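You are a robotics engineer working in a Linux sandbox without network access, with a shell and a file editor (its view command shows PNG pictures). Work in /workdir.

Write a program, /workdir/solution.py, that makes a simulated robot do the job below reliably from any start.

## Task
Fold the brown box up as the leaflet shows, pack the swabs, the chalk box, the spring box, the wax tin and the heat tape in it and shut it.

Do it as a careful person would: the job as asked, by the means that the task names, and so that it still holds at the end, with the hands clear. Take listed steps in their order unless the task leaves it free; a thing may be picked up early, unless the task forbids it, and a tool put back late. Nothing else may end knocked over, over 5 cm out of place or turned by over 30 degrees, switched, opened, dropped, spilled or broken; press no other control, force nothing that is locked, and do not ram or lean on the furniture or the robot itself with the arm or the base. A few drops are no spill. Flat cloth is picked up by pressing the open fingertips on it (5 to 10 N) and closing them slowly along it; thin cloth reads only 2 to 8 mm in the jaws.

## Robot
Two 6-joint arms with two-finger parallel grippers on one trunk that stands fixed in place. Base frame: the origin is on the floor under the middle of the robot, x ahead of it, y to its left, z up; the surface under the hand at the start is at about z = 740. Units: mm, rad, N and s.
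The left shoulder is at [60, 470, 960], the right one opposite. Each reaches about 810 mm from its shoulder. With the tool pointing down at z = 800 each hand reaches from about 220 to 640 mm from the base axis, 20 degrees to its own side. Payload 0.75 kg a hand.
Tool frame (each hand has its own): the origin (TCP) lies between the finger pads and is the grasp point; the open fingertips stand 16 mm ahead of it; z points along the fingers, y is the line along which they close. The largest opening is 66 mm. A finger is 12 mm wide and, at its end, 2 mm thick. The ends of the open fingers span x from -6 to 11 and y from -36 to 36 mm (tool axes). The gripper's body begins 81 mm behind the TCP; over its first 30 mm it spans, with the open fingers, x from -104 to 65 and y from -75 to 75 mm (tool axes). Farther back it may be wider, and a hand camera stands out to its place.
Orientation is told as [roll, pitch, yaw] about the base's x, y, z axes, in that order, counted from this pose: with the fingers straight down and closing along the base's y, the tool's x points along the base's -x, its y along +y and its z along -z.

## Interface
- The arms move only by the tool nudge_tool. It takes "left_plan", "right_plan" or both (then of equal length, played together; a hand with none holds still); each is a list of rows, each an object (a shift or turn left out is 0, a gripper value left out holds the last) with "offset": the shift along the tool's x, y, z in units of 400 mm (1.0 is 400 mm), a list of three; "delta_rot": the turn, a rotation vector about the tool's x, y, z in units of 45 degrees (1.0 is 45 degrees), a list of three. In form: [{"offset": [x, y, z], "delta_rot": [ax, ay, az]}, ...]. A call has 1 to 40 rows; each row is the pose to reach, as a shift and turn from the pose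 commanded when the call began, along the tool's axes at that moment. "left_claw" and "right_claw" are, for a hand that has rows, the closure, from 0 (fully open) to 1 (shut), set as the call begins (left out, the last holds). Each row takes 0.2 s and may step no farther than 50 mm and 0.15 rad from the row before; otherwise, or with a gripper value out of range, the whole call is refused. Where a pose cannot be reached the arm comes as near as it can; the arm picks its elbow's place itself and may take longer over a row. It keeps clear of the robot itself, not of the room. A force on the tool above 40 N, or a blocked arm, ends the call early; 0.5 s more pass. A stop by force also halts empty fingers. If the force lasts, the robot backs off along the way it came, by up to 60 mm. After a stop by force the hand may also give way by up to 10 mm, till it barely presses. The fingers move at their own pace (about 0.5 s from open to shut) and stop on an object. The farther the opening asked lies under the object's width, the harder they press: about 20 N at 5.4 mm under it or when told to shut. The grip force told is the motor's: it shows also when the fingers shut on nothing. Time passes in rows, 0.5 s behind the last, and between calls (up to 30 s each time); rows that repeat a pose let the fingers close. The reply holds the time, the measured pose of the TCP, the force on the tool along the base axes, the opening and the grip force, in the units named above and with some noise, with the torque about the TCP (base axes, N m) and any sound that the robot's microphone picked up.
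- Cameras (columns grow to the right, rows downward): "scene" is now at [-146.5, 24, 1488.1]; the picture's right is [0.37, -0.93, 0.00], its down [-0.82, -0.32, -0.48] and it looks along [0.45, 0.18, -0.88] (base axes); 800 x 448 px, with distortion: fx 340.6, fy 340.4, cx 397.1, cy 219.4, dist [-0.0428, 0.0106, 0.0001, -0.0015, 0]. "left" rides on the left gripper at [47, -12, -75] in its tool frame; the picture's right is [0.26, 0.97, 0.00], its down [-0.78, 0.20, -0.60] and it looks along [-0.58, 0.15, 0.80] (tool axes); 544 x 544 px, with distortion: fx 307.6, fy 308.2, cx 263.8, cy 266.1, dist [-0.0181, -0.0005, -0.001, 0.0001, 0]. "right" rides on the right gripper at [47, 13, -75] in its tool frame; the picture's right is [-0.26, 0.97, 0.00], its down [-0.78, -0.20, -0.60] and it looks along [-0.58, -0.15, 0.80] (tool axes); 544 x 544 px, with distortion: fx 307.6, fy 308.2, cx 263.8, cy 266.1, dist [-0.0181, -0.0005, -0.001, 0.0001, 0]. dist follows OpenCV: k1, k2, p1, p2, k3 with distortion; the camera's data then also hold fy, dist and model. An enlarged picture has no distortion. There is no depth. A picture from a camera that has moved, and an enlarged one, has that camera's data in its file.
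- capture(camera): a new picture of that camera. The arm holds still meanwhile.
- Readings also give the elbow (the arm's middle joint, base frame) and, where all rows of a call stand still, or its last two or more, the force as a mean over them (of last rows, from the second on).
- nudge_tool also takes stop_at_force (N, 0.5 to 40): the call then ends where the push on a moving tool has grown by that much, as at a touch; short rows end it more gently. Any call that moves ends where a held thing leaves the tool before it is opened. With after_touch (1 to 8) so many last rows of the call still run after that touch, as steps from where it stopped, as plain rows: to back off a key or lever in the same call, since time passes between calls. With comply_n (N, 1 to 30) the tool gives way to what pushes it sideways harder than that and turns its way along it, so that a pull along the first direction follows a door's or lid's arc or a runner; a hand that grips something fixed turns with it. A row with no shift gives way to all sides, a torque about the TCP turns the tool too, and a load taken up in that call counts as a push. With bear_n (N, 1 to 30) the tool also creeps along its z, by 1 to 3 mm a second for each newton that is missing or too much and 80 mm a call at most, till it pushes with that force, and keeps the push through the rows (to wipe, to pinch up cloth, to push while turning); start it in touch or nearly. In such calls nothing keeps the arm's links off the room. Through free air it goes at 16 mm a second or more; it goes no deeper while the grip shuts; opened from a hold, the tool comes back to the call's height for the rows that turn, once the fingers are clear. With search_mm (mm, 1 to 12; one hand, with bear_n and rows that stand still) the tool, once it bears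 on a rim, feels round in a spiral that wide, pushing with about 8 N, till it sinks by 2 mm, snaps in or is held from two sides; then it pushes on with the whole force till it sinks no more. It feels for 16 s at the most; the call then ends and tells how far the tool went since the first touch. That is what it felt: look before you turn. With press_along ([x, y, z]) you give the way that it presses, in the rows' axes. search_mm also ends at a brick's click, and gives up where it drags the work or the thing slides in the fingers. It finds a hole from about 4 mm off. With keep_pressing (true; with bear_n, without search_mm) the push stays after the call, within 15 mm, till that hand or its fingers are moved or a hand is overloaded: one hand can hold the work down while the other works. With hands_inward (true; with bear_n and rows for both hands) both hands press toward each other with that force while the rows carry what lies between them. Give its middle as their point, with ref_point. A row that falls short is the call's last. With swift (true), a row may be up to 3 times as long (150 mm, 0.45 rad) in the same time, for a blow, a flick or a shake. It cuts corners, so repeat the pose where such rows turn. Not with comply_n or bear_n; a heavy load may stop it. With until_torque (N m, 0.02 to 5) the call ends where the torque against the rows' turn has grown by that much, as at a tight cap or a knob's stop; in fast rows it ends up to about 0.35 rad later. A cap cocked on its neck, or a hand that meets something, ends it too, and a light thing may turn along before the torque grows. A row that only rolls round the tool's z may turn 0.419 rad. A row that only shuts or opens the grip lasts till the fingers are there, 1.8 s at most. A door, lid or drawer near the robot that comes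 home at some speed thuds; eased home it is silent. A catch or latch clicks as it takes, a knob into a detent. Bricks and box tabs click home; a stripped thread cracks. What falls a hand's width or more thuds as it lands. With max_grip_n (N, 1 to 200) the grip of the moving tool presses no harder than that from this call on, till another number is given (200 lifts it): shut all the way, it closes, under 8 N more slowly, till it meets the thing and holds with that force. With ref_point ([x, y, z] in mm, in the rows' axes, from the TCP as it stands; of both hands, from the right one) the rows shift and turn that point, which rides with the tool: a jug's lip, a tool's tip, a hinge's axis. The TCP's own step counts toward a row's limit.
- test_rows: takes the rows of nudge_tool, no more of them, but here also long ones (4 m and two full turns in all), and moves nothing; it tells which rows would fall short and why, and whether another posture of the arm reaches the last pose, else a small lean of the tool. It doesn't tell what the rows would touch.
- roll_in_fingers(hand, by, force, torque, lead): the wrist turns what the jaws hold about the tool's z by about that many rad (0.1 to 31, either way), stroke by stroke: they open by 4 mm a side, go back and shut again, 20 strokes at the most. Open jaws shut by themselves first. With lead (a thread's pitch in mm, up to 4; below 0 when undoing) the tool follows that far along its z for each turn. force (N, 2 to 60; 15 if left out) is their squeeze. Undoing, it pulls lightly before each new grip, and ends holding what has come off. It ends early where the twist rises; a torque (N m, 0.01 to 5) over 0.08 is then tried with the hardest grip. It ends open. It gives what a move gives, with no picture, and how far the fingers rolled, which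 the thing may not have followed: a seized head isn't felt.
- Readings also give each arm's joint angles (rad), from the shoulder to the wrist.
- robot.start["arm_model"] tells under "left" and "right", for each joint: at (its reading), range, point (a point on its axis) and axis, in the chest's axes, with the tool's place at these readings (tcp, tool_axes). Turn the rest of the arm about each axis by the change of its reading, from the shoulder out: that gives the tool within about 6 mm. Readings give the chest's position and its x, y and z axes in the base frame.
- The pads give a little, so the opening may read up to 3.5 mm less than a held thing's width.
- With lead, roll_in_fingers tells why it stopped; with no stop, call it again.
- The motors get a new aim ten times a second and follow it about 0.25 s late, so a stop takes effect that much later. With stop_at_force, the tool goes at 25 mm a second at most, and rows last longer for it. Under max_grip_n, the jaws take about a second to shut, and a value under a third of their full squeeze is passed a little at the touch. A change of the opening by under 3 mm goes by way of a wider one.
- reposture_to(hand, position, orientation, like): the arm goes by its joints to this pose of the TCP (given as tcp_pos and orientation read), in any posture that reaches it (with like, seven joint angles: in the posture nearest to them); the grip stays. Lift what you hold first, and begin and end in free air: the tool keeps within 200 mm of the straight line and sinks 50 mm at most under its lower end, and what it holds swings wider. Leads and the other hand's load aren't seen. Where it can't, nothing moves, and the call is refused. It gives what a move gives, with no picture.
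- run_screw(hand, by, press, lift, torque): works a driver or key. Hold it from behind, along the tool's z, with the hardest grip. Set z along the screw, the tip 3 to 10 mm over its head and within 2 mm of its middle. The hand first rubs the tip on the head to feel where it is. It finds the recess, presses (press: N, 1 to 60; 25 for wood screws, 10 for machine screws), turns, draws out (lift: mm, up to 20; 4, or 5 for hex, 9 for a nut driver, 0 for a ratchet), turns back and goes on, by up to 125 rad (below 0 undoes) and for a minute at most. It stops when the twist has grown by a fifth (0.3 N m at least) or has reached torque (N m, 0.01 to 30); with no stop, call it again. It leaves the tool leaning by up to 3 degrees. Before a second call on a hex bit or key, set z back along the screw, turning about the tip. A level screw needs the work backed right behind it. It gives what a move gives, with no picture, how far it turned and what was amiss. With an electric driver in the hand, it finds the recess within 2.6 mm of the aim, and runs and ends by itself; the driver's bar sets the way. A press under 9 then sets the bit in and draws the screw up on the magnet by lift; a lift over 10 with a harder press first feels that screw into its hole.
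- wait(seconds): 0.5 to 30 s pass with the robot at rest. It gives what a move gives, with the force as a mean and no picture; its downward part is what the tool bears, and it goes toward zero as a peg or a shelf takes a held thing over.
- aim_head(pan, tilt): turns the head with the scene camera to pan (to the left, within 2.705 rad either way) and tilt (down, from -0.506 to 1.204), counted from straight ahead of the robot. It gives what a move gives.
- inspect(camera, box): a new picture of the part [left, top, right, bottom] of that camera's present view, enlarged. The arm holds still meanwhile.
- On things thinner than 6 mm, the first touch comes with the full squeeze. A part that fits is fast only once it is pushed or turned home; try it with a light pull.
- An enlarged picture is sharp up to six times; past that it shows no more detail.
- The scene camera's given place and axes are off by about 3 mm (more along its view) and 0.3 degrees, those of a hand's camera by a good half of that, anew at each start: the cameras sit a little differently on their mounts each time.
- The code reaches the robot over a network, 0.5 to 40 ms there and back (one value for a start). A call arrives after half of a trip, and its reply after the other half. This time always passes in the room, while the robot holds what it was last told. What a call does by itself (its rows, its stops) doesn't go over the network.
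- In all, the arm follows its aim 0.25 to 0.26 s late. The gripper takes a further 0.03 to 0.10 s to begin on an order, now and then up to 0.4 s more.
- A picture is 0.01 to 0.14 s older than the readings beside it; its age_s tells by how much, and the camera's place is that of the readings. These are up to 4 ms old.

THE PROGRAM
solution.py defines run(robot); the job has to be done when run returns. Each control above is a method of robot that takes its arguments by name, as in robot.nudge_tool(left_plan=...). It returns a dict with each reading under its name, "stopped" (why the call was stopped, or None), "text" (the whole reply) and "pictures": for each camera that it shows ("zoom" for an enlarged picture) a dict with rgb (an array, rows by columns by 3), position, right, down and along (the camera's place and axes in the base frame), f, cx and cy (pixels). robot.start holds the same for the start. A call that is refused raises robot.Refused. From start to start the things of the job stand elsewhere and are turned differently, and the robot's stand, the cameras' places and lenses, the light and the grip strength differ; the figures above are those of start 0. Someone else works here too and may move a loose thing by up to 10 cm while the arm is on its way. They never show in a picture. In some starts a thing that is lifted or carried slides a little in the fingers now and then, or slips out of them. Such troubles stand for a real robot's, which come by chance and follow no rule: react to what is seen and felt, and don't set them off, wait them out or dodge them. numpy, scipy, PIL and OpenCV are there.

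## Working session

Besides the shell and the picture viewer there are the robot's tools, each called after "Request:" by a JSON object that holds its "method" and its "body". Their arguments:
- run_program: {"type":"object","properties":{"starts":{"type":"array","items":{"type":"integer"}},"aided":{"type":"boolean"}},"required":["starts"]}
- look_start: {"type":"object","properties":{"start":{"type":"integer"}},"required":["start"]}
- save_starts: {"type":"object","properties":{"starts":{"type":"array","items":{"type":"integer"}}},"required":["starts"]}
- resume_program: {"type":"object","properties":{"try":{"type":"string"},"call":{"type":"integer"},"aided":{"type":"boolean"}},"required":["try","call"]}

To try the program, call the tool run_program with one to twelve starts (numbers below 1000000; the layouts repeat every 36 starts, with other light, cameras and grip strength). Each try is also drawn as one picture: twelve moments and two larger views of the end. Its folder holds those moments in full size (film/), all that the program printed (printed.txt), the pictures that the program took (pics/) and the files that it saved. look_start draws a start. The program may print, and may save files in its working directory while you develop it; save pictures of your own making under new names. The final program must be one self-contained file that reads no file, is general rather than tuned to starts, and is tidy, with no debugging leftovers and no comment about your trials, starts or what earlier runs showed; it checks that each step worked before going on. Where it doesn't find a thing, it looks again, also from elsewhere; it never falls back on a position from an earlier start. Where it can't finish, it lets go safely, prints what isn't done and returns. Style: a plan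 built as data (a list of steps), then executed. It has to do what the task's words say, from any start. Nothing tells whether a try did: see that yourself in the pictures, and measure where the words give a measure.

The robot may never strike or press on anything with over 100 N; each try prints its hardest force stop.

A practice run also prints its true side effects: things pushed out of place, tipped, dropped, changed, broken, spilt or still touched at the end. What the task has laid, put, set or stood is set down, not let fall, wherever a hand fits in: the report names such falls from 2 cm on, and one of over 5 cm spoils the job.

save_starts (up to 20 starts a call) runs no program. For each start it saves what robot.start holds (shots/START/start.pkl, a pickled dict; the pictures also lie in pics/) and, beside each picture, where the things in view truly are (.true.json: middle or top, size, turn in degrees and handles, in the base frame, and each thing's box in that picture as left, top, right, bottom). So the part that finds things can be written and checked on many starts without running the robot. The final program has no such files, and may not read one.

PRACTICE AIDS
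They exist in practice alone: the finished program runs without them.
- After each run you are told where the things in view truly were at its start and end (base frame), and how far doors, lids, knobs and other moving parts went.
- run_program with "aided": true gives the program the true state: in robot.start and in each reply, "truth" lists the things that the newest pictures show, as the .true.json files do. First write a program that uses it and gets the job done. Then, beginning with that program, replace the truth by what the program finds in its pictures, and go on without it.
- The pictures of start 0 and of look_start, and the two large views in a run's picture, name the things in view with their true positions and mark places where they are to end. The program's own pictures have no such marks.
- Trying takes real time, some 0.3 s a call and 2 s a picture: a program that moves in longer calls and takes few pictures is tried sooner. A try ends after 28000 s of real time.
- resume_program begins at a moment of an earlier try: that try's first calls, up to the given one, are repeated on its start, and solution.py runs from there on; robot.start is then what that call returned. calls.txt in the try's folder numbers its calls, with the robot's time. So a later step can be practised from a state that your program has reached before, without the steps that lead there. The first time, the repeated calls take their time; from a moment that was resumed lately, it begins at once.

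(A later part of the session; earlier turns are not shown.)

```bash
cd /workdir; cat src/s3_vision.py src/s4_job.py
```

```text
# ---------------------------------------------------------------- the box

CARD = 3.0


def _panels():
    """Name -> (parent, point on the crease, direction away from it, outline) on the flat blank.

    The origin is the middle of the floor, y points to the front wall and x to the far side.
    """
    def mirrored(*half):
        return list(half) + [(-x, y) for x, y in half[::-1]]

    panels = {
        'floor': (None, (0, 98), (0, -1), mirrored((106.5, -96.6), (106.5, 96.6))),
        'front wall': ('floor', (0, 96.6), (0, 1), mirrored((108, 96.6), (108, 144.6))),
        'wall top': ('front wall', (0, 144.6), (0, 1), mirrored((104, 144.6), (103.6, 151.4))),
        'inner wall': ('wall top', (0, 151.4), (0, 1), mirrored((103.6, 151.4), (101, 196.7))),
        'back wall': ('floor', (0, -96.6), (0, -1), mirrored((106.5, -96.6), (106.5, -144.8))),
        'lid': ('back wall', (0, -144.8), (0, -1), mirrored((103, -144.8), (103, -327.5))),
        'flap': ('lid', (0, -327.5), (0, -1), mirrored((97.5, -327.5), (86, -367)))}
    for side, s in (('near', -1), ('far', 1)):
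        for name, parent, point, away, outline in (
                ('side', 'floor', (106.5, 0), (1, 0), [(106.5, -93.7), (154.7, -93.7), (154.7, 93.7), (106.5, 93.7)]),
                ('front ear', side + ' side', (131, 93.2), (0, 1),
                 [(110, 93.2), (153, 93.2), (153, 133), (143, 152.5), (110, 152.5)]),
                ('back ear', side + ' side', (131, -93.2), (0, -1),
                 [(110, -93.2), (153, -93.2), (153, -129), (143, -149), (110, -149)]),
                ('tab', 'inner wall', (59, 196.7), (0, 1), [(41, 196), (77, 196), (75, 199.7), (43, 199.7)]),
                ('wing', 'lid', (103, -250), (1, 0), [(103, -151), (110, -153), (120, -160), (130, -171.5),
                                                      (136, -181.5), (142, -195), (142, -305.5), (103, -321)])):
            flip = np.array([s, 1])
            panels[f'{side} {name}'] = (parent, point * flip, away * flip, outline * flip)
    return {name: (parent, np.r_[point, CARD / 2], np.r_[away, 0.], np.array(outline, float))
            for name, (parent, point, away, outline) in panels.items()}


def _rims():
    """Points along the rims of both faces of all panels: panel number, place and tangent."""
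    rows = []
    for number, (_, _, _, outline) in enumerate(PANELS.values()):
        for a, b in zip(outline, np.roll(outline, -1, 0)):
            for t in np.linspace(0.002, 0.998, 2 + int(norm(b - a) / 4)):
                rows += [(number, np.r_[a + (b - a) * t, z], np.r_[unit(b - a), 0]) for z in (0, CARD)]
    return [np.array(part) for part in zip(*rows)]


PANELS = _panels()
RIM_PANEL, RIM_POINT, RIM_TANGENT = _rims()


class Box:
    """The place of the box (x, y, yaw) and the angles of its creases."""

    def __init__(self, pose, angles=None):
        self.pose = np.array(pose, float)
        self.angles = dict(angles or dict.fromkeys(PANELS, 0.0))

    @property
    def rot(self):
        return turn(Z, self.pose[2])

    def at(self, x, y, z=0.0):
        return np.r_[self.pose[:2], TABLE] + self.rot @ np.array([x, y, z], float)

    def bent(self, name, angle):
        return Box(self.pose, {**self.angles, name: angle})

    def frames(self):
        """For each panel the rotation and shift that take the flat blank to the base frame."""
        out = {None: (self.rot, self.at(0, 0))}
        for name, (parent, point, away, _) in PANELS.items():
            rot, shift = out[parent]
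            bent = rot @ turn((away[1], -away[0], 0), self.angles[name])
            out[name] = bent, shift + (rot - bent) @ point
        del out[None]
        return out

    def rims(self, pick=slice(None), step=0.0):
        rots, shifts = (np.array(part)[RIM_PANEL[pick]] for part in zip(*self.frames().values()))
        return np.einsum('nij,nj->ni', rots, RIM_POINT[pick] + step * RIM_TANGENT[pick]) + shifts

    def surface(self):
        """Points all over the panels."""
        rims = self.rims()
        middles = np.array([rims[RIM_PANEL == panel].mean(0) for panel in range(len(PANELS))])[RIM_PANEL]
        return np.vstack([rims[1::2]] + [(rims + share * (middles - rims))[1::6] for share in (0.3, 0.6, 0.9)])


# ---------------------------------------------------------------- seeing

CAMERA_PLACE = {'left': np.array([47.2, -12.4, -75.2]), 'right': np.array([47.2, 12.4, -76.0])}
CAMERA_AXES = {'left': exp_rot(np.radians([-31.16, -23.97, 72.43])),
               'right': exp_rot(np.radians([-25.69, -33.36, 100.79]))}


class View:
    """A picture without lens distortion, with its camera's place and the card and table in it."""

    def __init__(self, picture, camera, joints=None):
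        self.camera, self.joints = camera, joints
        self.given = np.array(picture['position']), np.array([picture[k] for k in ('right', 'down', 'along')]).T
        self.place, self.axes = self.given
        self.f, self.centre = picture['f'], np.array([picture['cx'], picture['cy']])
        rgb = np.asarray(picture['rgb'], np.float32)
        if picture.get('dist') is not None:
            lens, ideal = (np.array([[self.f, 0, self.centre[0]], [0, fy, self.centre[1]], [0, 0, 1]])
                           for fy in (picture.get('fy', self.f), self.f))
            rgb = cv2.undistort(rgb, lens, np.array(picture['dist'], float), None, ideal)
        self.rgb = cv2.GaussianBlur(rgb, (0, 0), max(0.8, self.f / 900))
        self._sort_colours()
        self.edges, self.normals = self._card_edges()
        self.cuts = self._cut_edges()

    def _sort_colours(self):
        """Gives colours as they differ from the table's, and tells card from table by their warmth."""
        logs = np.log(self.rgb + 8)
        colours = np.dstack([logs @ (1, 0, -1), logs @ (-0.5, 1, -0.5), self.rgb.mean(-1)]).astype(np.float32)
        pixels = np.argwhere(colours[::3, ::3, 2] > 75) * 3
        x, y, _ = self.on_plane(pixels[:, ::-1], TABLE).T
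        samples = colours[tuple(pixels[(x > 260) & (x < 640) & (y > -600) & (y < 260)].T)]
        samples = samples[np.abs(samples[:, 1] - 0.1 * samples[:, 0]) < 0.1]
        table, contrast = np.array([0, 0, 160]), 0.42
        for _ in range(4):
            warmer = samples[:, 0] > table[0] + contrast / 2
            if np.sum(~warmer) > 60:
                table = np.median(samples[~warmer], axis=0)
            if np.sum(warmer) > 60:
                contrast = np.clip(np.median(samples[warmer, 0]) - table[0], 0.28, 0.56)
        self.warm, self.green = colours[..., 0] - table[0], colours[..., 1] - table[1]
        self.light, self.level = colours[..., 2] / table[2], contrast / 2
        self.card = ((self.warm * np.clip(self.light / 0.8, 0.67, 1) > self.level) & (self.warm < 0.9)
                     & (self.light > 0.22) & (np.abs(self.green - 0.13 * self.warm) < 0.09))
        self.table = (np.abs(self.warm) < self.level) & (np.abs(self.green) < 0.09) & (self.light > 0.5)

    def _card_edges(self):
        """Points where card borders on the table, and the directions there that lead off the card."""
        over, points = self.warm - self.level, []
        for a, b, step in ((over[:-1], over[1:], (0, 1)), (over[:, :-1], over[:, 1:], (1, 0))):
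            crossing = a * b < 0
            points.append(np.argwhere(crossing)[:, ::-1] + np.outer(a[crossing] / (a - b)[crossing], step))
        points = np.vstack(points)
        slope = np.gradient(cv2.GaussianBlur(over, (0, 0), 1.5))
        normals = -np.array([map_coordinates(s, points.T[::-1], order=1) for s in slope[::-1]]).T
        normals /= np.linalg.norm(normals, axis=1, keepdims=True) + 1e-9
        keep, reach = np.ones(len(points), bool), max(1, self.f / 700)
        for mask, offset in ((self.card, -2.5), (self.card, -4), (self.table, 3.5), (self.table, 6)):
            keep &= map_coordinates(mask, (points + offset * reach * normals).T[::-1], order=0)
        keep = np.flatnonzero(keep)
        keep = keep[::1 + len(keep) // 1200]
        return points[keep], normals[keep]

    def _cut_edges(self):
        """How much each pixel looks like a cut edge of the card, which shows as a thin dark line."""
        size = (2 * int(max(self.f, 1000) / 230) + 1,) * 2
        dark = 1 - self.light / (cv2.morphologyEx(self.light, cv2.MORPH_CLOSE, np.ones(size)) + 1e-3)
        brown = cv2.erode(self.warm, np.ones((5, 5))) > 1.3 * self.level
        return cv2.GaussianBlur(np.clip(dark, 0, 0.25) * brown, (0, 0), size[0] / 6)

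    def project(self, points):
        local = (np.asarray(points, float) - self.place) @ self.axes
        return self.centre + self.f * local[..., :2] / np.maximum(local[..., 2:], 1e-3)

    def on_plane(self, pixels, z):
        """Where the rays through the pixels meet the level z."""
        pixels = np.atleast_2d(pixels)
        rays = np.c_[(pixels - self.centre) / self.f, np.ones(len(pixels))] @ self.axes.T
        return self.place + rays * ((z - self.place[2]) / np.minimum(rays[:, 2:], -1e-3))

    def from_above(self, layers, cells, z):
        """Layers of the picture at the places `cells` (rows by columns by x, y) on the level z."""
        pixels = self.project(np.dstack([cells, np.full(cells.shape[:2], z)]))
        return cv2.remap(layers.astype(np.float32), np.clip(pixels, -9, 9999).astype(np.float32), None, cv2.INTER_LINEAR)

    def silhouette(self, box):
        """The rim points on the outline of the box: their numbers, pixels and outward normals."""
        points = box.rims()
        ahead = (points - self.place) @ self.axes[:, 2] > 20
        pixels = self.project(points)
        normals = (self.project(box.rims(step=0.1)) - pixels)[:, ::-1] * (1, -1)
        normals /= np.linalg.norm(normals, axis=1, keepdims=True) + 1e-12
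        near = np.flatnonzero(ahead & np.all((pixels > -60) & (pixels < np.add(self.card.shape[::-1], 60)), 1))
        numbers, normals = np.r_[near, near], np.vstack([normals[near], -normals[near]])
        for panel in range(len(PANELS)):
            own = pixels[ahead & (RIM_PANEL == panel)].astype(np.float32)
            if len(own) > 2:
                hull = cv2.approxPolyDP(cv2.convexHull(own), 0.05, True)[:, 0].astype(float)
                sides = (np.roll(hull, -1, 0) - hull)[:, ::-1] * (1, -1)
                free = ((pixels[numbers] + 0.25 * normals) @ sides.T > (hull * sides).sum(1)).any(1)
                numbers, normals = numbers[free], normals[free]
        return numbers, pixels[numbers], normals

    def matches(self, box, reach):
        """Pairs the seen edges with the outline: rim numbers, seen pixels and normals."""
        numbers, pixels, normals = self.silhouette(box)
        if not len(numbers) or not len(self.edges):
            return numbers[:0], pixels[:0], normals[:0]
        gap = 2 * self.f / norm(box.at(0, 0)[2] - self.place[2])
        weight = 2 * (reach + gap)
        distance, nearest = cKDTree(np.c_[pixels, weight * normals]).query(np.c_[self.edges, weight * self.normals])
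        good = distance < 2.5 * reach + gap
        return numbers[nearest[good]], self.edges[good], normals[nearest[good]]

    def votes(self, box, panels=tuple(PANELS)):
        """How many points on the outline of these panels the picture bears out, and how many it belies."""
        numbers, pixels, normals = self.silhouette(box)
        own = np.isin(RIM_PANEL[numbers], [list(PANELS).index(name) for name in panels])
        reach = 4 * max(1, self.f / 600) * normals[own]
        inside, outside = (pixels[own] - reach).T[::-1], (pixels[own] + reach).T[::-1]
        card_in, table_in, card_out, table_out = (map_coordinates(mask, where, order=0)
                                                  for where in (inside, outside) for mask in (self.card, self.table))
        covered = map_coordinates(cv2.dilate(self.mask(box), np.ones((3, 3))), outside, order=0) > 0
        return np.array([np.sum(card_in & table_out), np.sum(table_in | card_out & ~covered)])

    def likeness(self, box):
        """How much more card than table the box covers, and how well its rims lie on cut edges (about in mm2)."""
        mask, scale = self.mask(box) > 0, (self.place[2] - TABLE) / self.f
        cuts = map_coordinates(self.cuts, self.project(box.rims()).T[::-1], order=1)
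        return (int(self.card[mask].sum()) - int(self.table[mask].sum())) * scale**2 + 60 * cuts.sum()

    def mask(self, box):
        mask, points = np.zeros(self.card.shape, np.uint8), box.rims()
        ahead = (points - self.place) @ self.axes[:, 2] > 20
        pixels = np.round(self.project(points[ahead])).astype(np.int32)
        for panel in np.unique(RIM_PANEL[ahead]):
            cv2.fillConvexPoly(mask, cv2.convexHull(pixels[RIM_PANEL[ahead] == panel]), 1)
        return mask


def fit_outline(views, model, spread, reaches):
    """Fits changes of parameters, each within about its `spread`, to the card's edges in the views.

    model(change) places the views' cameras and returns the Box.  `reaches` are the distances (in
    pixels of an unenlarged picture) over which edges are paired, round by round.
    """
    spread = np.asarray(spread, float)
    x = np.zeros(len(spread))
    zooms = [max(1, view.f / 600) for view in views]
    for reach in reaches:
        box = model(x * spread)
        pairs = [view.matches(box, reach * zoom) for view, zoom in zip(views, zooms)]

        def errors(values):
            rims = model(values * spread).rims()
            return [((view.project(rims[numbers]) - seen) * normals).sum(1) / zoom
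                    for view, zoom, (numbers, seen, normals) in zip(views, zooms, pairs)]

        error = np.concatenate(errors(x))
        slope = np.array([(np.concatenate(errors(x + 1e-3 * e)) - error) / 1e-3 for e in np.eye(len(x))]).T
        step = np.zeros(len(x))
        for _ in range(4):
            weights = 1 / (1 + (2 * (error + slope @ step) / reach) ** 2) / (4 * reach**2)
            stiffness = (slope.T * weights) @ slope + np.eye(len(x))
            step = -np.linalg.solve(stiffness, (slope.T * weights) @ error + x)
        x = x + step
    return x * spread


def search_box(view, box, yaws):
    """The pose on the whole table at which the box's shadow-picture best covers the card in the view."""
    cell, corner, half = 4.0, np.array([-300., -1100]), 110
    grid = np.stack(np.meshgrid(np.arange(370), np.arange(450)), -1) * cell + corner
    evidence = view.from_above(1.0 * view.card - view.table, grid, TABLE + CARD)
    evidence[grid[..., 0] < 235] = 0
    found = []
    for yaw in yaws:
        flat = view.on_plane(view.project(Box([*box.pose[:2], yaw], box.angles).rims()), TABLE + CARD)
        cells = np.round(((flat[:, :2] - box.pose[:2]) / cell + half) * 16).astype(np.int32)
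        shape = np.zeros((2 * half + 1,) * 2, np.float32)
        for panel in range(len(PANELS)):
            cv2.fillConvexPoly(shape, cv2.convexHull(cells[RIM_PANEL == panel]), 1, shift=4)
        _, score, _, where = cv2.minMaxLoc(cv2.matchTemplate(evidence, shape, cv2.TM_CCORR))
        found.append((score / shape.sum(), *(corner + np.add(where, half) * cell), yaw))
    score, *pose = max(found)
    return score, np.array(pose)


# ---------------------------------------------------------------- finding the box

PARKED = np.array([0.0, -0.15, 1.75, 0, 1.5, 0])
HEAD = {'pan': -0.15, 'tilt': 0.92}


def downward(yaw, lean=0.0, toward=0.0):
    """Tool axes with the fingers down, closing across `yaw`, and pointing `lean` degrees to the bearing `toward`."""
    return turn((sind(toward), -cosd(toward), 0), lean) @ turn(Z, yaw) @ FINGERS_DOWN


def bearing(arm, place):
    way = place - SHOULDER[arm.name]
    return np.degrees(np.arctan2(way[1], way[0]))


def fingertip_error(arm, views):
    """How far (tool y and z) the open fingers' ends lie from where the arm's camera should see them."""
    light = np.percentile([view.rgb.mean(-1) for view in views], 70, axis=0)
    place, axes = arm.camera
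    ends, steps = [], np.linspace(-5, 5, 101)
    for side in (-1, 1):
        ys = side * (OPEN / 2 - steps)
        local = (np.array([[FINGERTIPS + (x, y, 0) for x in (-1.5, 0, 1.5)] for y in ys]) - place) @ axes
        pixels = views[0].centre + views[0].f * local[..., :2] / local[..., 2:]
        profile = map_coordinates(light, pixels.T[::-1], order=1).mean(0)
        ends.append(ys[np.argmax(profile > (profile[:10].mean() + profile[-10:].mean()) / 2)])
    middle = FINGERTIPS + Y * np.mean(ends)
    return np.clip(place + (middle - place) * OPEN / (ends[1] - ends[0]) - FINGERTIPS, -5, 5) * (0, 1, 1)


class Job(Rig):
    """The robot and what it knows of the box."""

    def __init__(self, robot):
        super().__init__(robot)
        self.box = self.overview = self.table = None
        self.things = things_to_pack()

    @property
    def packing_pose(self):
        """Where the left hand reaches all over the box."""
        inward = max(0, self.table[:, 0].min() - 285)
        return np.array([378 + inward, -38 + 0.6 * inward, 0], float)

    def obstacles(self, arm):
        """Points on all that the arm must keep clear of."""
        other = self.other(arm)
        return np.vstack([other.hull_at(other.q)] + ([self.box.surface()] if self.box else [])
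                         + [thing.outline(z=thing.height) for thing in self.things.values() if thing.pose is not None])

    def park(self, arm):
        arm.work_with()
        if arm.pose[0][2] < TABLE + 110:
            arm.shift(Z * (TABLE + 130 - arm.pose[0][2]), speed=150, push=0 * Z)
        if np.abs(arm.goal - PARKED).max() > 0.05:
            arm.swing(PARKED)

    def close_up(self, points):
        """An enlarged picture of the points from the head."""
        pixels = self.overview.project(points)
        size = np.array(self.overview.card.shape[::-1])
        return self.look(part=np.r_[np.clip(pixels.min(0) - 14, 0, size - 40), np.clip(pixels.max(0) + 14, 40, size)])

    def track(self, arm=None, unsure=(), unknown=()):
        """Measures the box anew from the head and the arm's hand, and returns how far it has moved.

        The angles of the panels in `unsure` are refined, those of the panels in `unknown` are searched for.
        """
        before = self.box
        options = [before] + [before.bent(name, angle) for name in unknown for angle in (0, 45)]
        views = [self.close_up(np.vstack([option.rims() for option in options]))] + ([self.look(arm)] if arm else [])
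        box = self._fitted(before, views, unsure, unknown)
        good, bad = sum(view.votes(box) for view in views)
        if good < 60 + 2.5 * bad:
            moved = Box(search_box(self.look(), before, before.pose[2] + np.arange(-45, 46, 3))[1], before.angles)
            views[0] = self.close_up(np.vstack([before.rims(), moved.rims()]))
            box = max(before, box, self._fitted(moved, views, unsure, unknown),
                      key=lambda option: sum(view.votes(option) for view in views) @ (1, -1))
            good, bad = sum(view.votes(box) for view in views)
            check(good > 40 + 1.3 * bad, 'the box does not look as it should')
        self.box = box
        return float(np.linalg.norm(box.rims() - Box(before.pose, box.angles).rims(), axis=1).mean())

    def _fitted(self, box, views, unsure, unknown):
        if 'lid' in unknown:
            box = max((box.bent('back wall', back).bent('lid', lid) for back, lid in product(range(0, 91, 6), repeat=2)),
                      key=lambda bent: sum(view.likeness(bent) for view in views))
        for name in unknown:
            expected = box.angles[name]
            box = max((box.bent(name, angle) for angle in range(-78 if 'ear' in name else 0, 118, 3)),
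                      key=lambda bent: sum(view.likeness(bent) for view in views) - abs(bent.angles[name] - expected))
        unsure = (*unknown, *unsure)
        names = [name for name, angle in box.angles.items() if name in unsure or abs(angle) > 5]

        def model(change):
            self.place_camera(views[0])
            views[0].place = views[0].place + np.r_[change[3:5], 0]
            return Box(box.pose + change[:3], {**box.angles, **{n: box.angles[n] + c for n, c in zip(names, change[5:])}})

        spread = [15, 15, 5, 1.5, 1.5] + [25 if name in unsure else 2 for name in names]
        fitted = model(fit_outline(views, model, spread, (14, 10, 7, 5, 3, 2, 1.5, 1)))
        return Box(fitted.pose, {**box.angles, **{name: fitted.angles[name] for name in unsure}})

    def vantage(self, arm, height, yaw, lean, toward):
        """The posture with this height and attitude (counted from the arm's own bearing) that shows the blank best."""
        arm.work_with()
        outline = self.box.rims(self.overview.silhouette(self.box)[0])
        options = []
        for waist in SIDE[arm.name] * np.arange(-15, 66, 5):
            rot = downward(waist + yaw, lean, waist + toward)
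            for radius in range(300, 700, 25):
                place = SHOULDER[arm.name] * (1, 1, 0) + (radius * cosd(waist), radius * sind(waist), TABLE + height)
                body, q = place - 110 * rot[:, 2], arm.posture(place, rot)
                if q is not None and max(place[0], body[0]) < 510 and body[0] > (220 if body[2] > 950 else 300):
                    eye, axes = arm.camera_at(q)
                    x, y, z = ((outline - eye) @ axes).T
                    seen = (np.abs(x) < 0.8 * z) & (y > -0.8 * z) & (y < 0.2 * z - np.abs(x))
                    options.append((np.sum(z[seen] ** -0.7), tuple(q)))
        return np.array(max(options)[1])


def table_outline(view):
    """The outline of the part of the table top that the arms can reach."""
    cells = np.stack(np.meshgrid(np.arange(200, 760, 4), np.arange(-600, 500, 4)), -1)
    bare = view.from_above(view.table & (view.light > 0.62) | view.card, cells, TABLE) > 0.5
    _, blobs = cv2.connectedComponents(cv2.morphologyEx(bare.astype(np.uint8), cv2.MORPH_OPEN, np.ones((9, 9))))
    largest = 1 + np.argmax(np.bincount(blobs.ravel())[1:])
    return cv2.convexHull(cells[blobs == largest].astype(np.float32))[:, 0]


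def find_blank(job):
    """Looks over the table with both arms out of the way and finds the flat box."""
    for arm in job.arms:
        job.park(arm)
    job.call('aim_head', **HEAD)
    job.overview = job.look()
    score, pose = search_box(job.overview, Box((420, -200, 0)), range(-180, 180, 4))
    if score < 0.45:
        raise Failed('the flat box is not in view')
    job.box = Box(pose)
    view = job.close_up(job.box.rims())
    job.box = Box(pose + fit_outline([view], lambda change: Box(pose + change), (10, 10, 3), (8, 5, 3, 2, 1)))
    job.table = table_outline(job.overview)


def calibrate(job):
    """Measures the errors of the joint readings and cameras, with the flat box as the pattern."""
    find_blank(job)
    box, views = job.box, [job.close_up(job.box.rims())]
    for arm in job.arms:
        side = SIDE[arm.name]
        for height, yaw, lean, toward in ((150, 0, 50, 0), (110, 0, 10, 0), (120, 50, 25, 70), (130, 130, 25, 0),
                                          (240, 60, 5, 180), (130, -50, 20, -60)):
            arm.swing(job.vantage(arm, height, side * yaw, lean, side * toward), width=OPEN)
            arm.stay()
            views.append(job.look(arm))
        job.park(arm)

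    def model(change):
        job.head_error = change[3:9]
        for hand, own in zip(job.arms, change[9:].reshape(2, 4, 3)):
            hand.offsets = np.radians(own[:2].ravel())
            hand.camera = CAMERA_PLACE[hand.name] + own[2], exp_rot(np.radians(own[3])) @ CAMERA_AXES[hand.name]
        for each in views:
            job.place_camera(each)
        return Box(box.pose + change[:3])

    spread = [10, 10, 2] + [3] * 3 + [0.3] * 3 + ([2, 1, 1, 4, 3, 3] + [1.5, 1.5, 2] + [0.15] * 3) * 2
    job.box = model(fit_outline(views, model, spread, (20, 20, 14, 10, 7, 5, 3, 2, 1.5, 1, 1)))
    for arm in job.arms:
        own = [view for view in views if view.camera == arm.name]
        good, bad = sum(view.votes(job.box) for view in own)
        if good < 6 * bad:
            job.box = model(np.zeros(len(spread)))
            raise Failed(f'the pictures from the {arm.name} hand do not fit the flat box')
        arm.tips = FINGERTIPS + fingertip_error(arm, own)
```

```bash
cd /workdir; cat src/s5_fold.py
```

```text
# ---------------------------------------------------------------- folding

SIDES_POSE = (414, -212, 0)        # here the right hand reaches both side walls
FRONT, BACK = ('front wall', 'wall top', 'inner wall'), ('back wall', 'lid', 'flap')


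def easiest(arm, place, rot):
    """The tool axes, or the same with the fingers swapped, whichever twists the wrist less."""
    options = [(abs(q[5]), k) for k in (1, -1) for q in [arm.posture(place, rot * (k, k, 1))] if q is not None]
    if not options:
        raise Unreachable(f'the {arm.name} hand cannot reach {np.round(place)}')
    return rot * (min(options)[1], min(options)[1], 1)


def hover(job, arm, pose_for, width=OPEN, unsure=()):
    """Goes to pose_for() and measures the box from there; follows it if it has been moved meanwhile."""
    for _ in range(3):
        arm.travel(*pose_for(), width=width)
        if job.track(arm, unsure) < 15:
            return
    raise Failed('the box does not stay in its place')


def pin(job, arm, x, y, lean, toward, force=17, width=OPEN):
    """Holds a flat part of the box down with both fingertips, side by side across the box."""
    def pose(z):
        yaw = job.box.pose[2] + toward
        return job.box.at(x, y, z), downward(yaw, lean, yaw)

    arm.work_with()
    if arm.push.any():
        if norm(arm.pose[0] - pose(CARD)[0]) < 25:
            return
        lift_off(arm)
    hover(job, arm, lambda: pose(80), width)
    arm.press(*pose(CARD + 5 * sind(lean)), force)


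def lift_off(arm, height=80):
    arm.shift(Z * (TABLE + height - arm.aim[0][2]), speed=120, push=0 * Z)


def slide_blank(job, slack=14):
    """Slides the flat box, with two fingertips on its middle, to where the far side wall is in reach."""
    arm = job.right
    for _ in range(4):
        way = np.r_[SIDES_POSE[:2] - job.box.pose[:2], 0] - X * (8 + 0.9 * max(job.box.pose[2], 0))
        if abs(way[0]) < slack and abs(way[1]) < 2 * slack:
            return
        pin(job, arm, 0, -70, 0, 0, force=10)
        arm.shift(way, push=arm.push + 3 * unit(way))
        lift_off(arm)
        job.box.pose[:2] += way[:2]
        job.track(arm)
    raise Failed('the flat box does not slide into reach')


class Crease:
    """The right hand's work on an outer panel that is hinged to a part lying flat.

    Places are (out, up) from the crease; a roll tilts the hand about the crease, over the flat part.
    """

    def __init__(self, job, name, spot, length):
        self.job, self.arm, self.name, self.spot, self.length = job, job.right, name, np.r_[spot, 0], length
        self.arm.work_with()
        self.side = 1
        self.side = np.sign(easiest(self.arm, self.at(0, 20), self.rot(0))[:, 1] @ self.out)

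    @property
    def out(self):
        return self.job.box.rot @ PANELS[self.name][2]

    @property
    def angle(self):
        return self.job.box.angles[self.name]

    def at(self, out, up):
        return self.job.box.at(*self.spot) + self.out * out + Z * up

    def rot(self, roll):
        return frame(self.out * sind(roll) - Z * cosd(roll), self.side * (self.out * cosd(roll) + Z * sind(roll)))

    def pose(self, out, up, roll):
        return self.at(out, up), self.rot(roll)

    def measure(self, expected, *unknown):
        self.job.box.angles[self.name] = expected
        self.job.track(self.arm, (self.name,), unknown)

    def stroke(self, first, roll):
        """One fingertip holds the flat part down while the other takes the panel up by its edge."""
        arm, middle, flat = self.arm, self.length + 3 - OPEN / 2, self.angle < 6
        arm.work_with()
        arm.move(self.pose(middle + 3, 30, first))
        arm.press(*self.pose(middle, 1.8, first), 24)
        arm.shift(-3 * self.out, width=28, push=arm.push - 4 * self.out, grip=13 if flat else 9)
        arm.work_with(-self.side * (arm.width / 2 + 1))
        heel = arm.aim[0] - self.out * (0 if flat else 4)
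        arm.move((heel, self.rot(roll)), spin=22)
        self.job.wait(1)
        arm.stay(push=-5 * Z)
        arm.move((heel + 8 * Z, self.rot(0.6 * roll)), width=OPEN, push=0 * Z)
        arm.work_with()
        arm.move(self.pose(self.length - 25, 55, 0), grip=200, spin=40)
        self.measure(12 if flat else 31)

    def prise(self, enough):
        """Raises the panel stroke by stroke till it stays above the angle `enough`."""
        hover(self.job, self.arm, lambda: self.pose(self.length - 25, 80, 0))
        for first in (-2, -2, -2, -4, -3, -5, -2, -4, -3):
            if self.angle > enough:
                return
            self.stroke(*((first, 22) if self.angle < 6 else (-2, 43)))
        raise Failed(f'the {self.name} does not come up')

    def grip(self):
        """Takes the raised panel between the jaws; the working point is then on the crease."""
        arm, height = self.arm, self.length * sind(self.angle)
        if self.angle > 60:
            up = self.length - 22
            arm.approach(self.pose(5, up, -10))
            arm.stay(width=0)
        else:
            out, up = self.length * cosd(self.angle) - 0.27 * height + 4, self.length - height + 3
            arm.work_with(self.side * (out / 2 + 5))
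            arm.approach(self.pose(out + 11, 35, -15), self.pose(out + 3, 12, -15), self.pose(out, 3, -15), width=out + 11)
            arm.work_with()
            arm.stay(width=0)
            arm.move(self.pose(8, up, -10), speed=30)
        check(arm.width > 1, f'the {self.name} is not between the jaws')
        arm.work_with(z=up)

    def let_go(self):
        self.arm.work_with()
        self.arm.move(self.pose(-5, self.length - 5, 10), self.pose(-15, 90, 0), width=OPEN, spin=40, push=0 * Z)


def fold_side(job, name):
    """Raises a side wall, draws the box straight by it, and bends it far enough over to stay up."""
    slide_blank(job, 22)
    crease, arm = Crease(job, name, (PANELS[name][1][0], -40), 48.2), job.right
    crease.prise(24)
    crease.grip()
    job.box.pose = np.array(SIDES_POSE, float)
    arm.approach(crease.pose(0, 2.5, 0))
    arm.move(crease.pose(0, 2.5, 48), push=-6 * Z)
    job.wait(8)
    arm.move(crease.pose(0, 2.5, 0), spin=40, push=0 * Z)
    crease.let_go()
    crease.measure(78)
    check(crease.angle > 65, f'the {name} does not stay up')


def hold_blank(job, name):
    """The left hand holds the front flap down, out of the way of the work on this panel."""
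    if not job.left.push.any():
        slide_blank(job, 22)
    pin(job, job.left, 58 if 'near' in name else -40, 180, 35, -90)


def square_up(job, name):
    """Presses a side wall inward with the shut fingertips, so far that it springs back to a right angle."""
    hold_blank(job, name)
    crease, arm = Crease(job, name, PANELS[name][1][:2], 48.2), job.right

    def pose(angle):
        return crease.pose(41 * cosd(angle) + 4 * sind(angle), 1.5 + 41 * sind(angle) - 1.5 * cosd(angle), 0)

    hover(job, arm, lambda: crease.pose(22, 85, 0), width=0)
    for force in (22, 23, 26):
        arm.approach(crease.pose(22, 85, 0), crease.pose(22, 42, 0))
        arm.move(*[pose(angle) for angle in np.linspace(85, 153, 7)], speed=40)
        arm.stay(push=-force * Z - 5 * crease.out)
        job.wait(5)
        arm.move(pose(120), crease.pose(-10, 85, 0), push=0 * Z)
        crease.measure(90, *(name.replace('side', ear) for ear in ('front ear', 'back ear')))
        if crease.angle > 88.5:
            return
    raise Failed(f'the {name} does not stay upright')


def fold_ear(job, name):
    """Takes an upright ear between the jaws and turns it inward about its crease, so far that it stays square."""
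    arm, (across, along), over, rest = job.right, np.sign(PANELS[name][1][:2]), 157, 91

    def pose(angle, up=25):
        way = job.box.rot @ (-across * sind(angle), along * cosd(angle), 0)
        return job.box.at(108 * across, 93.2 * along, up) + 44 * way, frame(way * 0.18 - Z, across * np.cross(way, Z))

    hold_blank(job, name)
    start = job.box.angles[name]
    arm.work_with()
    hover(job, arm, lambda: pose(start, 85), width=38)
    arm.approach(pose(start))
    arm.stay(width=0)
    check(arm.width > 1, f'the {name} is not between the jaws')
    arm.move(*[pose(angle) for angle in np.linspace(start, over, 12)], spin=42)
    job.wait(5 if across < 0 else 10)
    check(arm.width > 1, f'the {name} has slipped from the jaws')
    arm.move(*[pose(angle) for angle in np.linspace(over - 10, rest, 5)], spin=42)
    job.box.angles[name] = rest
    arm.move(pose(rest, 85), width=38, speed=90)
    if along > 0:
        arm.shift(-90 * Y, speed=150)


def leaning(job, lean, way=-1):
    """Tool axes that close along the box, with the fingers leaning toward its lid or (`way` 1) its front."""
    return downward(job.box.pose[2], lean, job.box.pose[2] + 90 * way)


def on_edge(job, panels, angles, lean, depth=13, flank=24):
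    """The pose with a fingertip on the outside of the last of the panels, `depth` from its free edge.

    While the panel lies flatter than the finger's face, which slants by `flank`, that edge rests on the face.
    """
    box = Box(job.box.pose, {**job.box.angles, **dict(zip(panels, angles))})
    (rot, shift), (_, _, away, outline) = box.frames()[panels[-1]], PANELS[panels[-1]]
    slope = max(sum(angles), 90 + flank - lean)
    x, y, z = rot[:, 1] * outline[1, 1] + shift - depth * (cosd(slope) * box.rot @ away + sind(slope) * Z)
    return np.array([x, y, max(z, TABLE + 3)]), leaning(job, lean, -away[1])


def on_finger(job, panels, angles):
    """Like on_edge, for the pad of the lower finger of an open hand."""
    return on_edge(job, panels, angles, 56, 28, 0)


def hold_floor(job):
    pin(job, job.right, 0, -58, 35, 90, force=20, width=36)


def slide_box(job):
    """The right hand slides the box to where it will be packed and goes on holding its floor down."""
    arm, pose = job.right, job.packing_pose
    hold_floor(job)
    for _ in range(3):
        before, (place, rot) = job.box, arm.aim
        if norm(pose - before.pose) < 10:
            return
        job.box = Box(pose, before.angles)
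        spin = job.box.rot @ before.rot.T
        goal = job.box.at(0, 0) + spin @ (place - before.at(0, 0))
        arm.stay(push=-10 * Z)
        arm.move((goal, spin @ rot), push=-10 * Z + 3 * unit(goal - place), speed=50)
        arm.accept_place()
        arm.stay(push=-20 * Z)
        job.track()
    check(norm(pose - job.box.pose) < 20, 'the box does not slide to its place')


def raise_front(job):
    """The right hand tilts the box by a side wall; a left finger goes under the front wall and takes it up."""
    if job.box.angles['front wall'] > 30:
        return
    arm, side = job.left, Crease(job, 'near side', (-106.5, 30), 48.2)
    if arm.push.any():
        lift_off(arm)
    arm.work_with(OPEN / 2)
    arm.travel(job.box.at(0, 235, 75), leaning(job, 56), width=OPEN)
    hover(job, side.arm, lambda: side.pose(5, 85, -10), width=40)
    side.grip()
    side.arm.move(side.pose(-4, 55, 10), speed=40)
    place, rot = on_finger(job, FRONT, (12, 0, 0))
    arm.approach((place + 55 * job.box.rot[:, 1], rot))
    arm.move((place, rot), speed=40)
    side.arm.move(side.pose(0, 3, 0), speed=40)
    side.let_go()
    hold_floor(job)
    arm.move(*[on_finger(job, FRONT, (front, 10, 5)) for front in range(10, 91, 10)], speed=45)
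    job.wait(2)
    arm.move(*[on_finger(job, FRONT, (front, 0, 0)) for front in (80, 60, 40, 30)], speed=80)
    arm.shift(60 * job.box.rot[:, 1] + 25 * Z, speed=80)
    job.box.angles.update(zip(FRONT, (42, 6, 3)))
    job.track(arm, FRONT[:2], FRONT[:1])
    arm.shift(150 * Y + 50 * Z, speed=150)
    check(job.box.angles['front wall'] > 30, 'the front wall does not stay up')


def roll_front(job):
    """One left finger rolls the inner wall over the ears; then the jaws press it against them."""
    slide_box(job)
    arm, ahead, width = job.left, job.box.rot[:, 1], 50
    arm.work_with(-width / 2 - 1)
    hover(job, arm, lambda: (job.box.at(0, 190, 100), leaning(job, 25)), width, FRONT)
    start, curl = job.box.angles['front wall'], job.box.angles['wall top'] + job.box.angles['inner wall']

    def pose(front, bend, lean, depth):
        bend = max(bend, curl)
        top = min(0.83 * bend, 90)
        return on_edge(job, FRONT, (front, top, bend - top), lean, depth)

    arm.approach(pose(start - 10, curl, 25, 13))
    arm.move(*[pose(front, curl + 14, 25, 17) for front in np.linspace(start, 90, 5)], speed=45, push=-2 * ahead)
    arm.move(*[pose(90, bend, 34 - 0.23 * bend, 15) for bend in np.linspace(38, 106, 7)],
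             speed=30, push=-4 * Z - 2 * ahead)
    arm.move(*[pose(90, 90 + bend, 12 - bend / 6, 16 - bend / 8) for bend in (25, 35, 45, 55, 65, 70)],
             speed=30, push=-8 * Z + 2 * ahead)
    arm.work_with()
    for lean in (0, 9, 0, 12, 0, 14, 0):
        arm.move((job.box.at(0, 92, 13), leaning(job, lean)), width=0, push=0 * Z)
        if arm.width < 11 and not lean:
            break
    check(5 < arm.width < 11, 'the inner wall does not lie against the ears')
    arm.stay(push=-4 * Z)
    job.box.angles.update(zip(FRONT, (90, 70, 110)))


def seat_tabs(job):
    """While the left jaws hold the double wall shut, the right fingertips press its top and so the tabs home."""
    arm, holder = job.right, job.left

    def pose(z, y=91):
        return job.box.at(-80 - 0.5 * (z - 54), y, z), downward(job.box.pose[2] + 90, 27, job.box.pose[2])

    def home():
        return job.sounds.count('click') >= 2

    if not home() and not holder.push.any():
        roll_front(job)
    if arm.push.any():
        lift_off(arm, 100)
    if not home():
        arm.travel(*pose(100, -30), width=0)
        hover(job, arm, lambda: pose(80), width=0)
        arm.press(*pose(54), 22)
        holder.stay(width=0, grip=6)
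        holder.stay(width=30, grip=200)
        arm.move(pose(80), pose(100, -40), speed=100, push=0 * Z)
    if holder.push.any():
        holder.stay(width=30, push=0 * Z)
        lift_off(holder, 85)
    check(home(), 'the tabs have not clicked home')
    job.box.angles.update({**dict(zip(FRONT, (90, 85, 95))), 'near side': 89, 'far side': 89})
```

```bash
cd /workdir; cat src/s6_lid.py
```

```text
# ---------------------------------------------------------------- the lid

def hold_front(job):
    """The left jaws take the finished front wall, draw the box to its place by it and hold it down there."""
    arm = job.left

    def pose(z):
        return job.box.at(0, 93.2, z), leaning(job, 0)

    if not arm.push.any():
        arm.work_with()
        hover(job, arm, lambda: pose(85), width=30)
        arm.approach(pose(8))
        arm.stay(width=0)
        check(5 < arm.width < 12, 'the front wall is not between the jaws')
        job.box.pose = job.packing_pose
        arm.approach(pose(10))
        arm.move(pose(8), push=-10 * Z)


def release_front(job):
    """The left hand lets go of the front wall."""
    arm = job.left
    if arm.push.any():
        arm.shift(2 * Z, push=0 * Z)
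        arm.stay(width=26)
        lift_off(arm, 100)


def restore_place(job):
    """Draws the box back to where it is packed, if it has been moved."""
    if norm((job.box.pose - job.packing_pose) * (1, 1, 2)) > 14:
        hold_front(job)
        release_front(job)


def raise_back(job):
    """The left hand tilts the box forward; a right finger goes under the lid and takes it and the back wall up."""
    arm, holder = job.right, job.left

    def tilt(angle, push):
        job.box.angles['floor'] = angle
        rot, shift = job.box.frames()['floor']
        holder.move((rot @ (0, 93.2, 8) + shift, leaning(job, angle)), spin=10, push=push)

    hold_front(job)
    if job.box.angles['back wall'] > 18:
        return
    arm.work_with(-OPEN / 2)
    hover(job, arm, lambda: (job.box.at(0, -420, 70), leaning(job, 56, 1)))
    try:
        tilt(10, 0 * Z)
        job.track(arm, ('floor', 'back wall'))
        place, rot = on_finger(job, BACK, [job.box.angles[name] for name in BACK])
        check(place[2] > TABLE + 16, 'the lid does not come off the table')
        arm.approach((place - 12 * Z - 70 * job.box.rot[:, 1], rot))
        arm.move((place - 12 * Z, rot), (place, rot), speed=45)
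        tilt(0, -12 * Z)
    finally:
        job.box.angles['floor'] = 0
    arm.move(*[on_finger(job, BACK, (back, min(back, 14), 0)) for back in range(10, 91, 5)], speed=110)
    job.wait(2)
    arm.move(*[on_finger(job, BACK, (back, 0, 0)) for back in range(90, 19, -5)], speed=140)
    arm.shift(20 * Z - 50 * job.box.rot[:, 1], speed=80)
    job.box.angles.update({'back wall': 30, 'lid': 2})
    job.track(arm, BACK, BACK[:1])
    check(job.box.angles['back wall'] > 18, 'the back wall does not stay up')


def fold_in(job, name, spot, pointing, over, least):
    """Takes a panel of the raised lid at a spot, the fingers pointing along it, and turns it in to the angle `over`."""
    arm, rest = job.right, 0.57 * over

    def pose(angle, back=0):
        rot, shift = job.box.bent(name, angle).frames()[name]
        along = rot @ (cosd(pointing), sind(pointing), 0)
        return rot @ np.r_[spot, CARD / 2] + shift - back * along, frame(along, cosd(pointing) * rot[:, 2])

    hold_front(job)
    arm.work_with()
    start = max(job.box.angles[name], 20)
    arm.travel(*pose(start, 70), width=OPEN)
    job.track(arm, BACK, BACK[:1])
    arm.approach(pose(start, 50), pose(start), width=40)
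    arm.stay(width=0)
    check(arm.width > 1, f'the {name} is not between the jaws')
    arm.move(*[pose(angle) for angle in np.linspace(start, over, 12)], spin=42)
    job.wait(6)
    check(arm.width > 1, f'the {name} has slipped from the jaws')
    arm.move(*[pose(angle) for angle in np.linspace(over - 10, rest, 5)], spin=42)
    job.box.angles[name] = rest
    arm.stay(width=30)
    arm.move(pose(rest, 110), speed=90)
    job.track(arm, (*BACK, name), BACK[:1])
    check(job.box.angles[name] > least, f'the {name} springs back too far')


def flatten_flap(job):
    """One finger turns the flap on toward the lid; then the jaws press the two flat together."""
    arm, width = job.right, 50

    def pose(angle, back=0):
        frames = job.box.bent('flap', angle).frames()
        (rot, shift), lid = frames['flap'], frames['lid'][0]
        along = lid @ (cosd(70), sind(70), 0)
        return rot @ (0, -355, 0) + shift - back * along, frame(along, lid[:, 2])

    hold_front(job)
    arm.work_with(width / 2)
    start = job.box.angles['flap']
    arm.shift(-100 * job.box.rot[:, 1], speed=120)
    arm.travel(*pose(start, 70), width=width)
    arm.approach(pose(start, 10))
    arm.move(*[pose(angle) for angle in np.linspace(start, 145, 6)], speed=30)
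    arm.stay(width=0)
    job.wait(2)
    arm.stay(width=width)
    arm.move(pose(100), pose(90, 70))
    job.box.angles['flap'] = 100
    job.track(arm, BACK, BACK[:1])


def from_front(job, y, z):
    """The left hand's pose with both fingertips side by side along the front wall, pointing in over it."""
    yaw = job.box.pose[2]
    return job.box.at(0, y, z), downward(yaw + 90, 42, yaw - 90)


def shut_lid(job):
    """One right finger swings the lid over and presses it home; the left hand holds the box till the wings are in.

    The far wing and the flap go in by themselves.  The other finger tucks in the near wing, whose spring
    against the side wall then keeps the lid shut.
    """
    arm, holder = job.right, job.left
    restore_place(job)
    holder.work_with()
    hover(job, holder, lambda: from_front(job, 110, 100), unsure=BACK[:2])
    back, lid = job.box.angles['back wall'], job.box.angles['lid']
    inward, start = job.box.rot[:, 0], back + lid

    def on_lid(total, aside, tilt):
        bend = max(total - 90, lid + np.clip((total - start) / 3, 0, max(0, 20 - lid)))
        place, rot = on_edge(job, BACK[:2], (total - bend, bend), np.clip(104 - total, 42, 40 + total), 40, 15)
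        across = job.box.rot @ (-cosd(tilt), sind(tilt) * sind(total), sind(tilt) * cosd(total))
        return place - aside * inward, frame(rot[:, 2] - across * (across @ rot[:, 2]), across)

    holder.press(*from_front(job, 86, 54), 24)
    holder.stay(push=-17 * Z)
    arm.work_with(-OPEN / 2)
    way = [on_lid(total, 66, np.interp(total, (45, 95), (0, 27)))
           for total in np.linspace(start - 8, max(start, 100), 14)]
    arm.travel(way[0][0] - 80 * way[0][1][:, 2], way[0][1], width=OPEN)
    arm.approach(way[0])
    arm.move(*way[1:], speed=100)
    arm.move(*[on_lid(total, aside, 27) for total, aside in ((112, 56), (121, 41), (130, 41), (138, 41), (146, 41))],
             speed=35, push=4 * inward)
    check(norm(arm.pose[0] - arm.aim[0]) < 14, 'the wings do not go inside the side walls')
    arm.move(on_lid(147, 48, -6), push=0 * Z)
    holder.move(from_front(job, 92, 62), from_front(job, 140, 100), push=0 * Z)
    for totals in ((155, 164, 173), (177, 180)):
        arm.move(*[on_lid(total, 48, -6) for total in totals], speed=35, push=-4 * Z)
        check(arm.pose[0][2] < arm.aim[0][2] + 9, 'the flap does not go inside the front wall')
    job.wait(8)
    arm.move(on_lid(170, 48, -6), on_lid(150, 48, -6), push=0 * Z)
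    job.box.angles.update({'back wall': 90, 'lid': 90, 'near wing': 88, 'far wing': 88})
    job.park(arm)
    job.track(holder, unknown=BACK[:2])
    check(job.box.angles['back wall'] + job.box.angles['lid'] > 175, 'the lid does not stay shut')
    job.park(holder)
```

```bash
cd /workdir; ls runs/079_start0 | head -80 | tr '\n' ' '; grep -n "find\|CHECKPOINT\|Could\|!!" runs/079_start0/log.txt | cut -c1-190 | head -70
```

```text
c1.pkl c10.pkl c11.pkl c12.pkl c2.pkl c3.pkl c4.pkl c5.pkl c6.pkl c7.pkl c8.pkl c9.pkl calls.txt fail.pkl film film.png log.txt pics printed.txt solution.py tr076.pkl tr083.pkl tr086.pkl tr097.pkl tr110.pkl tr124.pkl tr127.pkl tr139.pkl tr153.pkl tr166.pkl tr170.pkl tr177.pkl tr184.pkl tr193.pkl tr197.pkl tr207.pkl tr219.pkl tr226.pkl tr233.pkl tr236.pkl tr246.pkl tr261.pkl tr272.pkl tr282.pkl tr287.pkl tr291.pkl tr294.pkl tr316.pkl tr319.pkl tr325.pkl tr341.pkl tr344.pkl tr350.pkl tr367.pkl tr370.pkl tr375.pkl 29:CHECKPOINT c1 46 68 B372,-133,741,-18 t0 
30:47 find swabs scene [420.1 143.1   8.9] 12.67 ([421.0, 138.0, 750.0], -171.0, 0)
31:47 find chalk box scene [288.5 214.3  10.9] 8.99 ([290.0, 211.0, 749.0], 11.0, 0)
32:47 find spring box scene [567.8   3.1  16.9] 7.83 ([567.0, -3.0, 750.0], 16.0, 0)
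33:47 find wax tin scene [531. 105.   0.] 0.25 ([535.0, 100.0, 750.0], 59.0, 0)
34:47 find heat tape scene [577.7 230.5   0. ] 0.76 ([580.0, 225.0, 749.0], -55.0, 0)
36:49 find wax tin left [531.5 105.5   0. ] 0.32 ([535.0, 100.0, 750.0], 59.0, 0)
49:62 find spring box left [566.1   2.   16.6] 7.23 ([567.0, -3.0, 750.0], 16.0, 0)
59:72 find spring box scene [613.  104.3  16.5] 8.54 ([613.0, 98.0, 750.0], 16.0, 0)
60:73 find swabs scene [420.2 143.3   9.1] 12.56 ([421.0, 138.0, 750.0], -171.0, 0)
61:73 find chalk box scene [288.6 214.6  10.9] 9.61 ([290.0, 211.0, 749.0], 11.0, 0)
62:73 find spring box scene [613.  104.3  16.5] 8.54 ([613.0, 98.0, 750.0], 16.0, 0)
63:73 find wax tin scene [283.5 305.5 -35.1] 0.31 ([289.0, 305.0, 750.0], 53.0, 0)
64:73 find heat tape scene [577.8 230.5   0. ] 0.76 ([580.0, 225.0, 749.0], -55.0, 0)
65:CHECKPOINT c2 73 114 B372,-134,741,-19 t0 
74:CHECKPOINT c3 83 129 B402,-203,741,-20 t0 
109:CHECKPOINT c4 124 197 B413,-218,742,0 t0 fS=81
128:!! 147 stopped in row 2 (right hand): the held thing left the tool; the commanded pose is now the []
144:CHECKPOINT c5 166 261 B415,-217,742,-1 t0 nS=80 fS=80
164:CHECKPOINT c6 193 304 B416,-218,742,-1 t0 nS=91 fS=80 nF=-23 nB=-23
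172:CHECKPOINT c7 204 336 B416,-218,742,-1 t0 nS=89 nB=90
181:CHECKPOINT c8 215 363 B416,-218,742,-1 t0 nS=88 fS=80 nF=91 nB=90
196:CHECKPOINT c9 233 390 B414,-215,742,-1 t0 nS=88 fS=88 nF=91 fF=-13 fB=-14
204:CHECKPOINT c10 243 421 B415,-215,742,0 t0 fS=88 nF=91 fF=-13 nB=90 fB=91
215:CHECKPOINT c11 256 457 B418,-215,742,0 t0 nS=88 fS=88 nF=91 fF=90 fB=91
239:CHECKPOINT c12 283 505 B417,-213,741,0 t0 nS=90 fS=88 FW=47 nF=91 fF=90 nB=90 fB=91
262:Could not roll it over: the inner wall does not lie against the ears.
285:!! 331 stopped in row 4 (left hand): the force on the tool passed its limit at 40 N (the readings []
287:Could not roll it over: a move ended early: stopped in row 4 (left hand): the force on the tool passed its limit at 40 N (the readings are from after the stop); the commanded pose is now
310:Could not roll it over: the inner wall does not lie against the ears.
332:Could not roll it over: the inner wall does not lie against the ears.
334:CHECKPOINT fail 380 668 B382,-46,741,-1 t0 nS=90 FW=91 WT=26 IW=36 nF=94 fF=94 nB=90 fB=91
```

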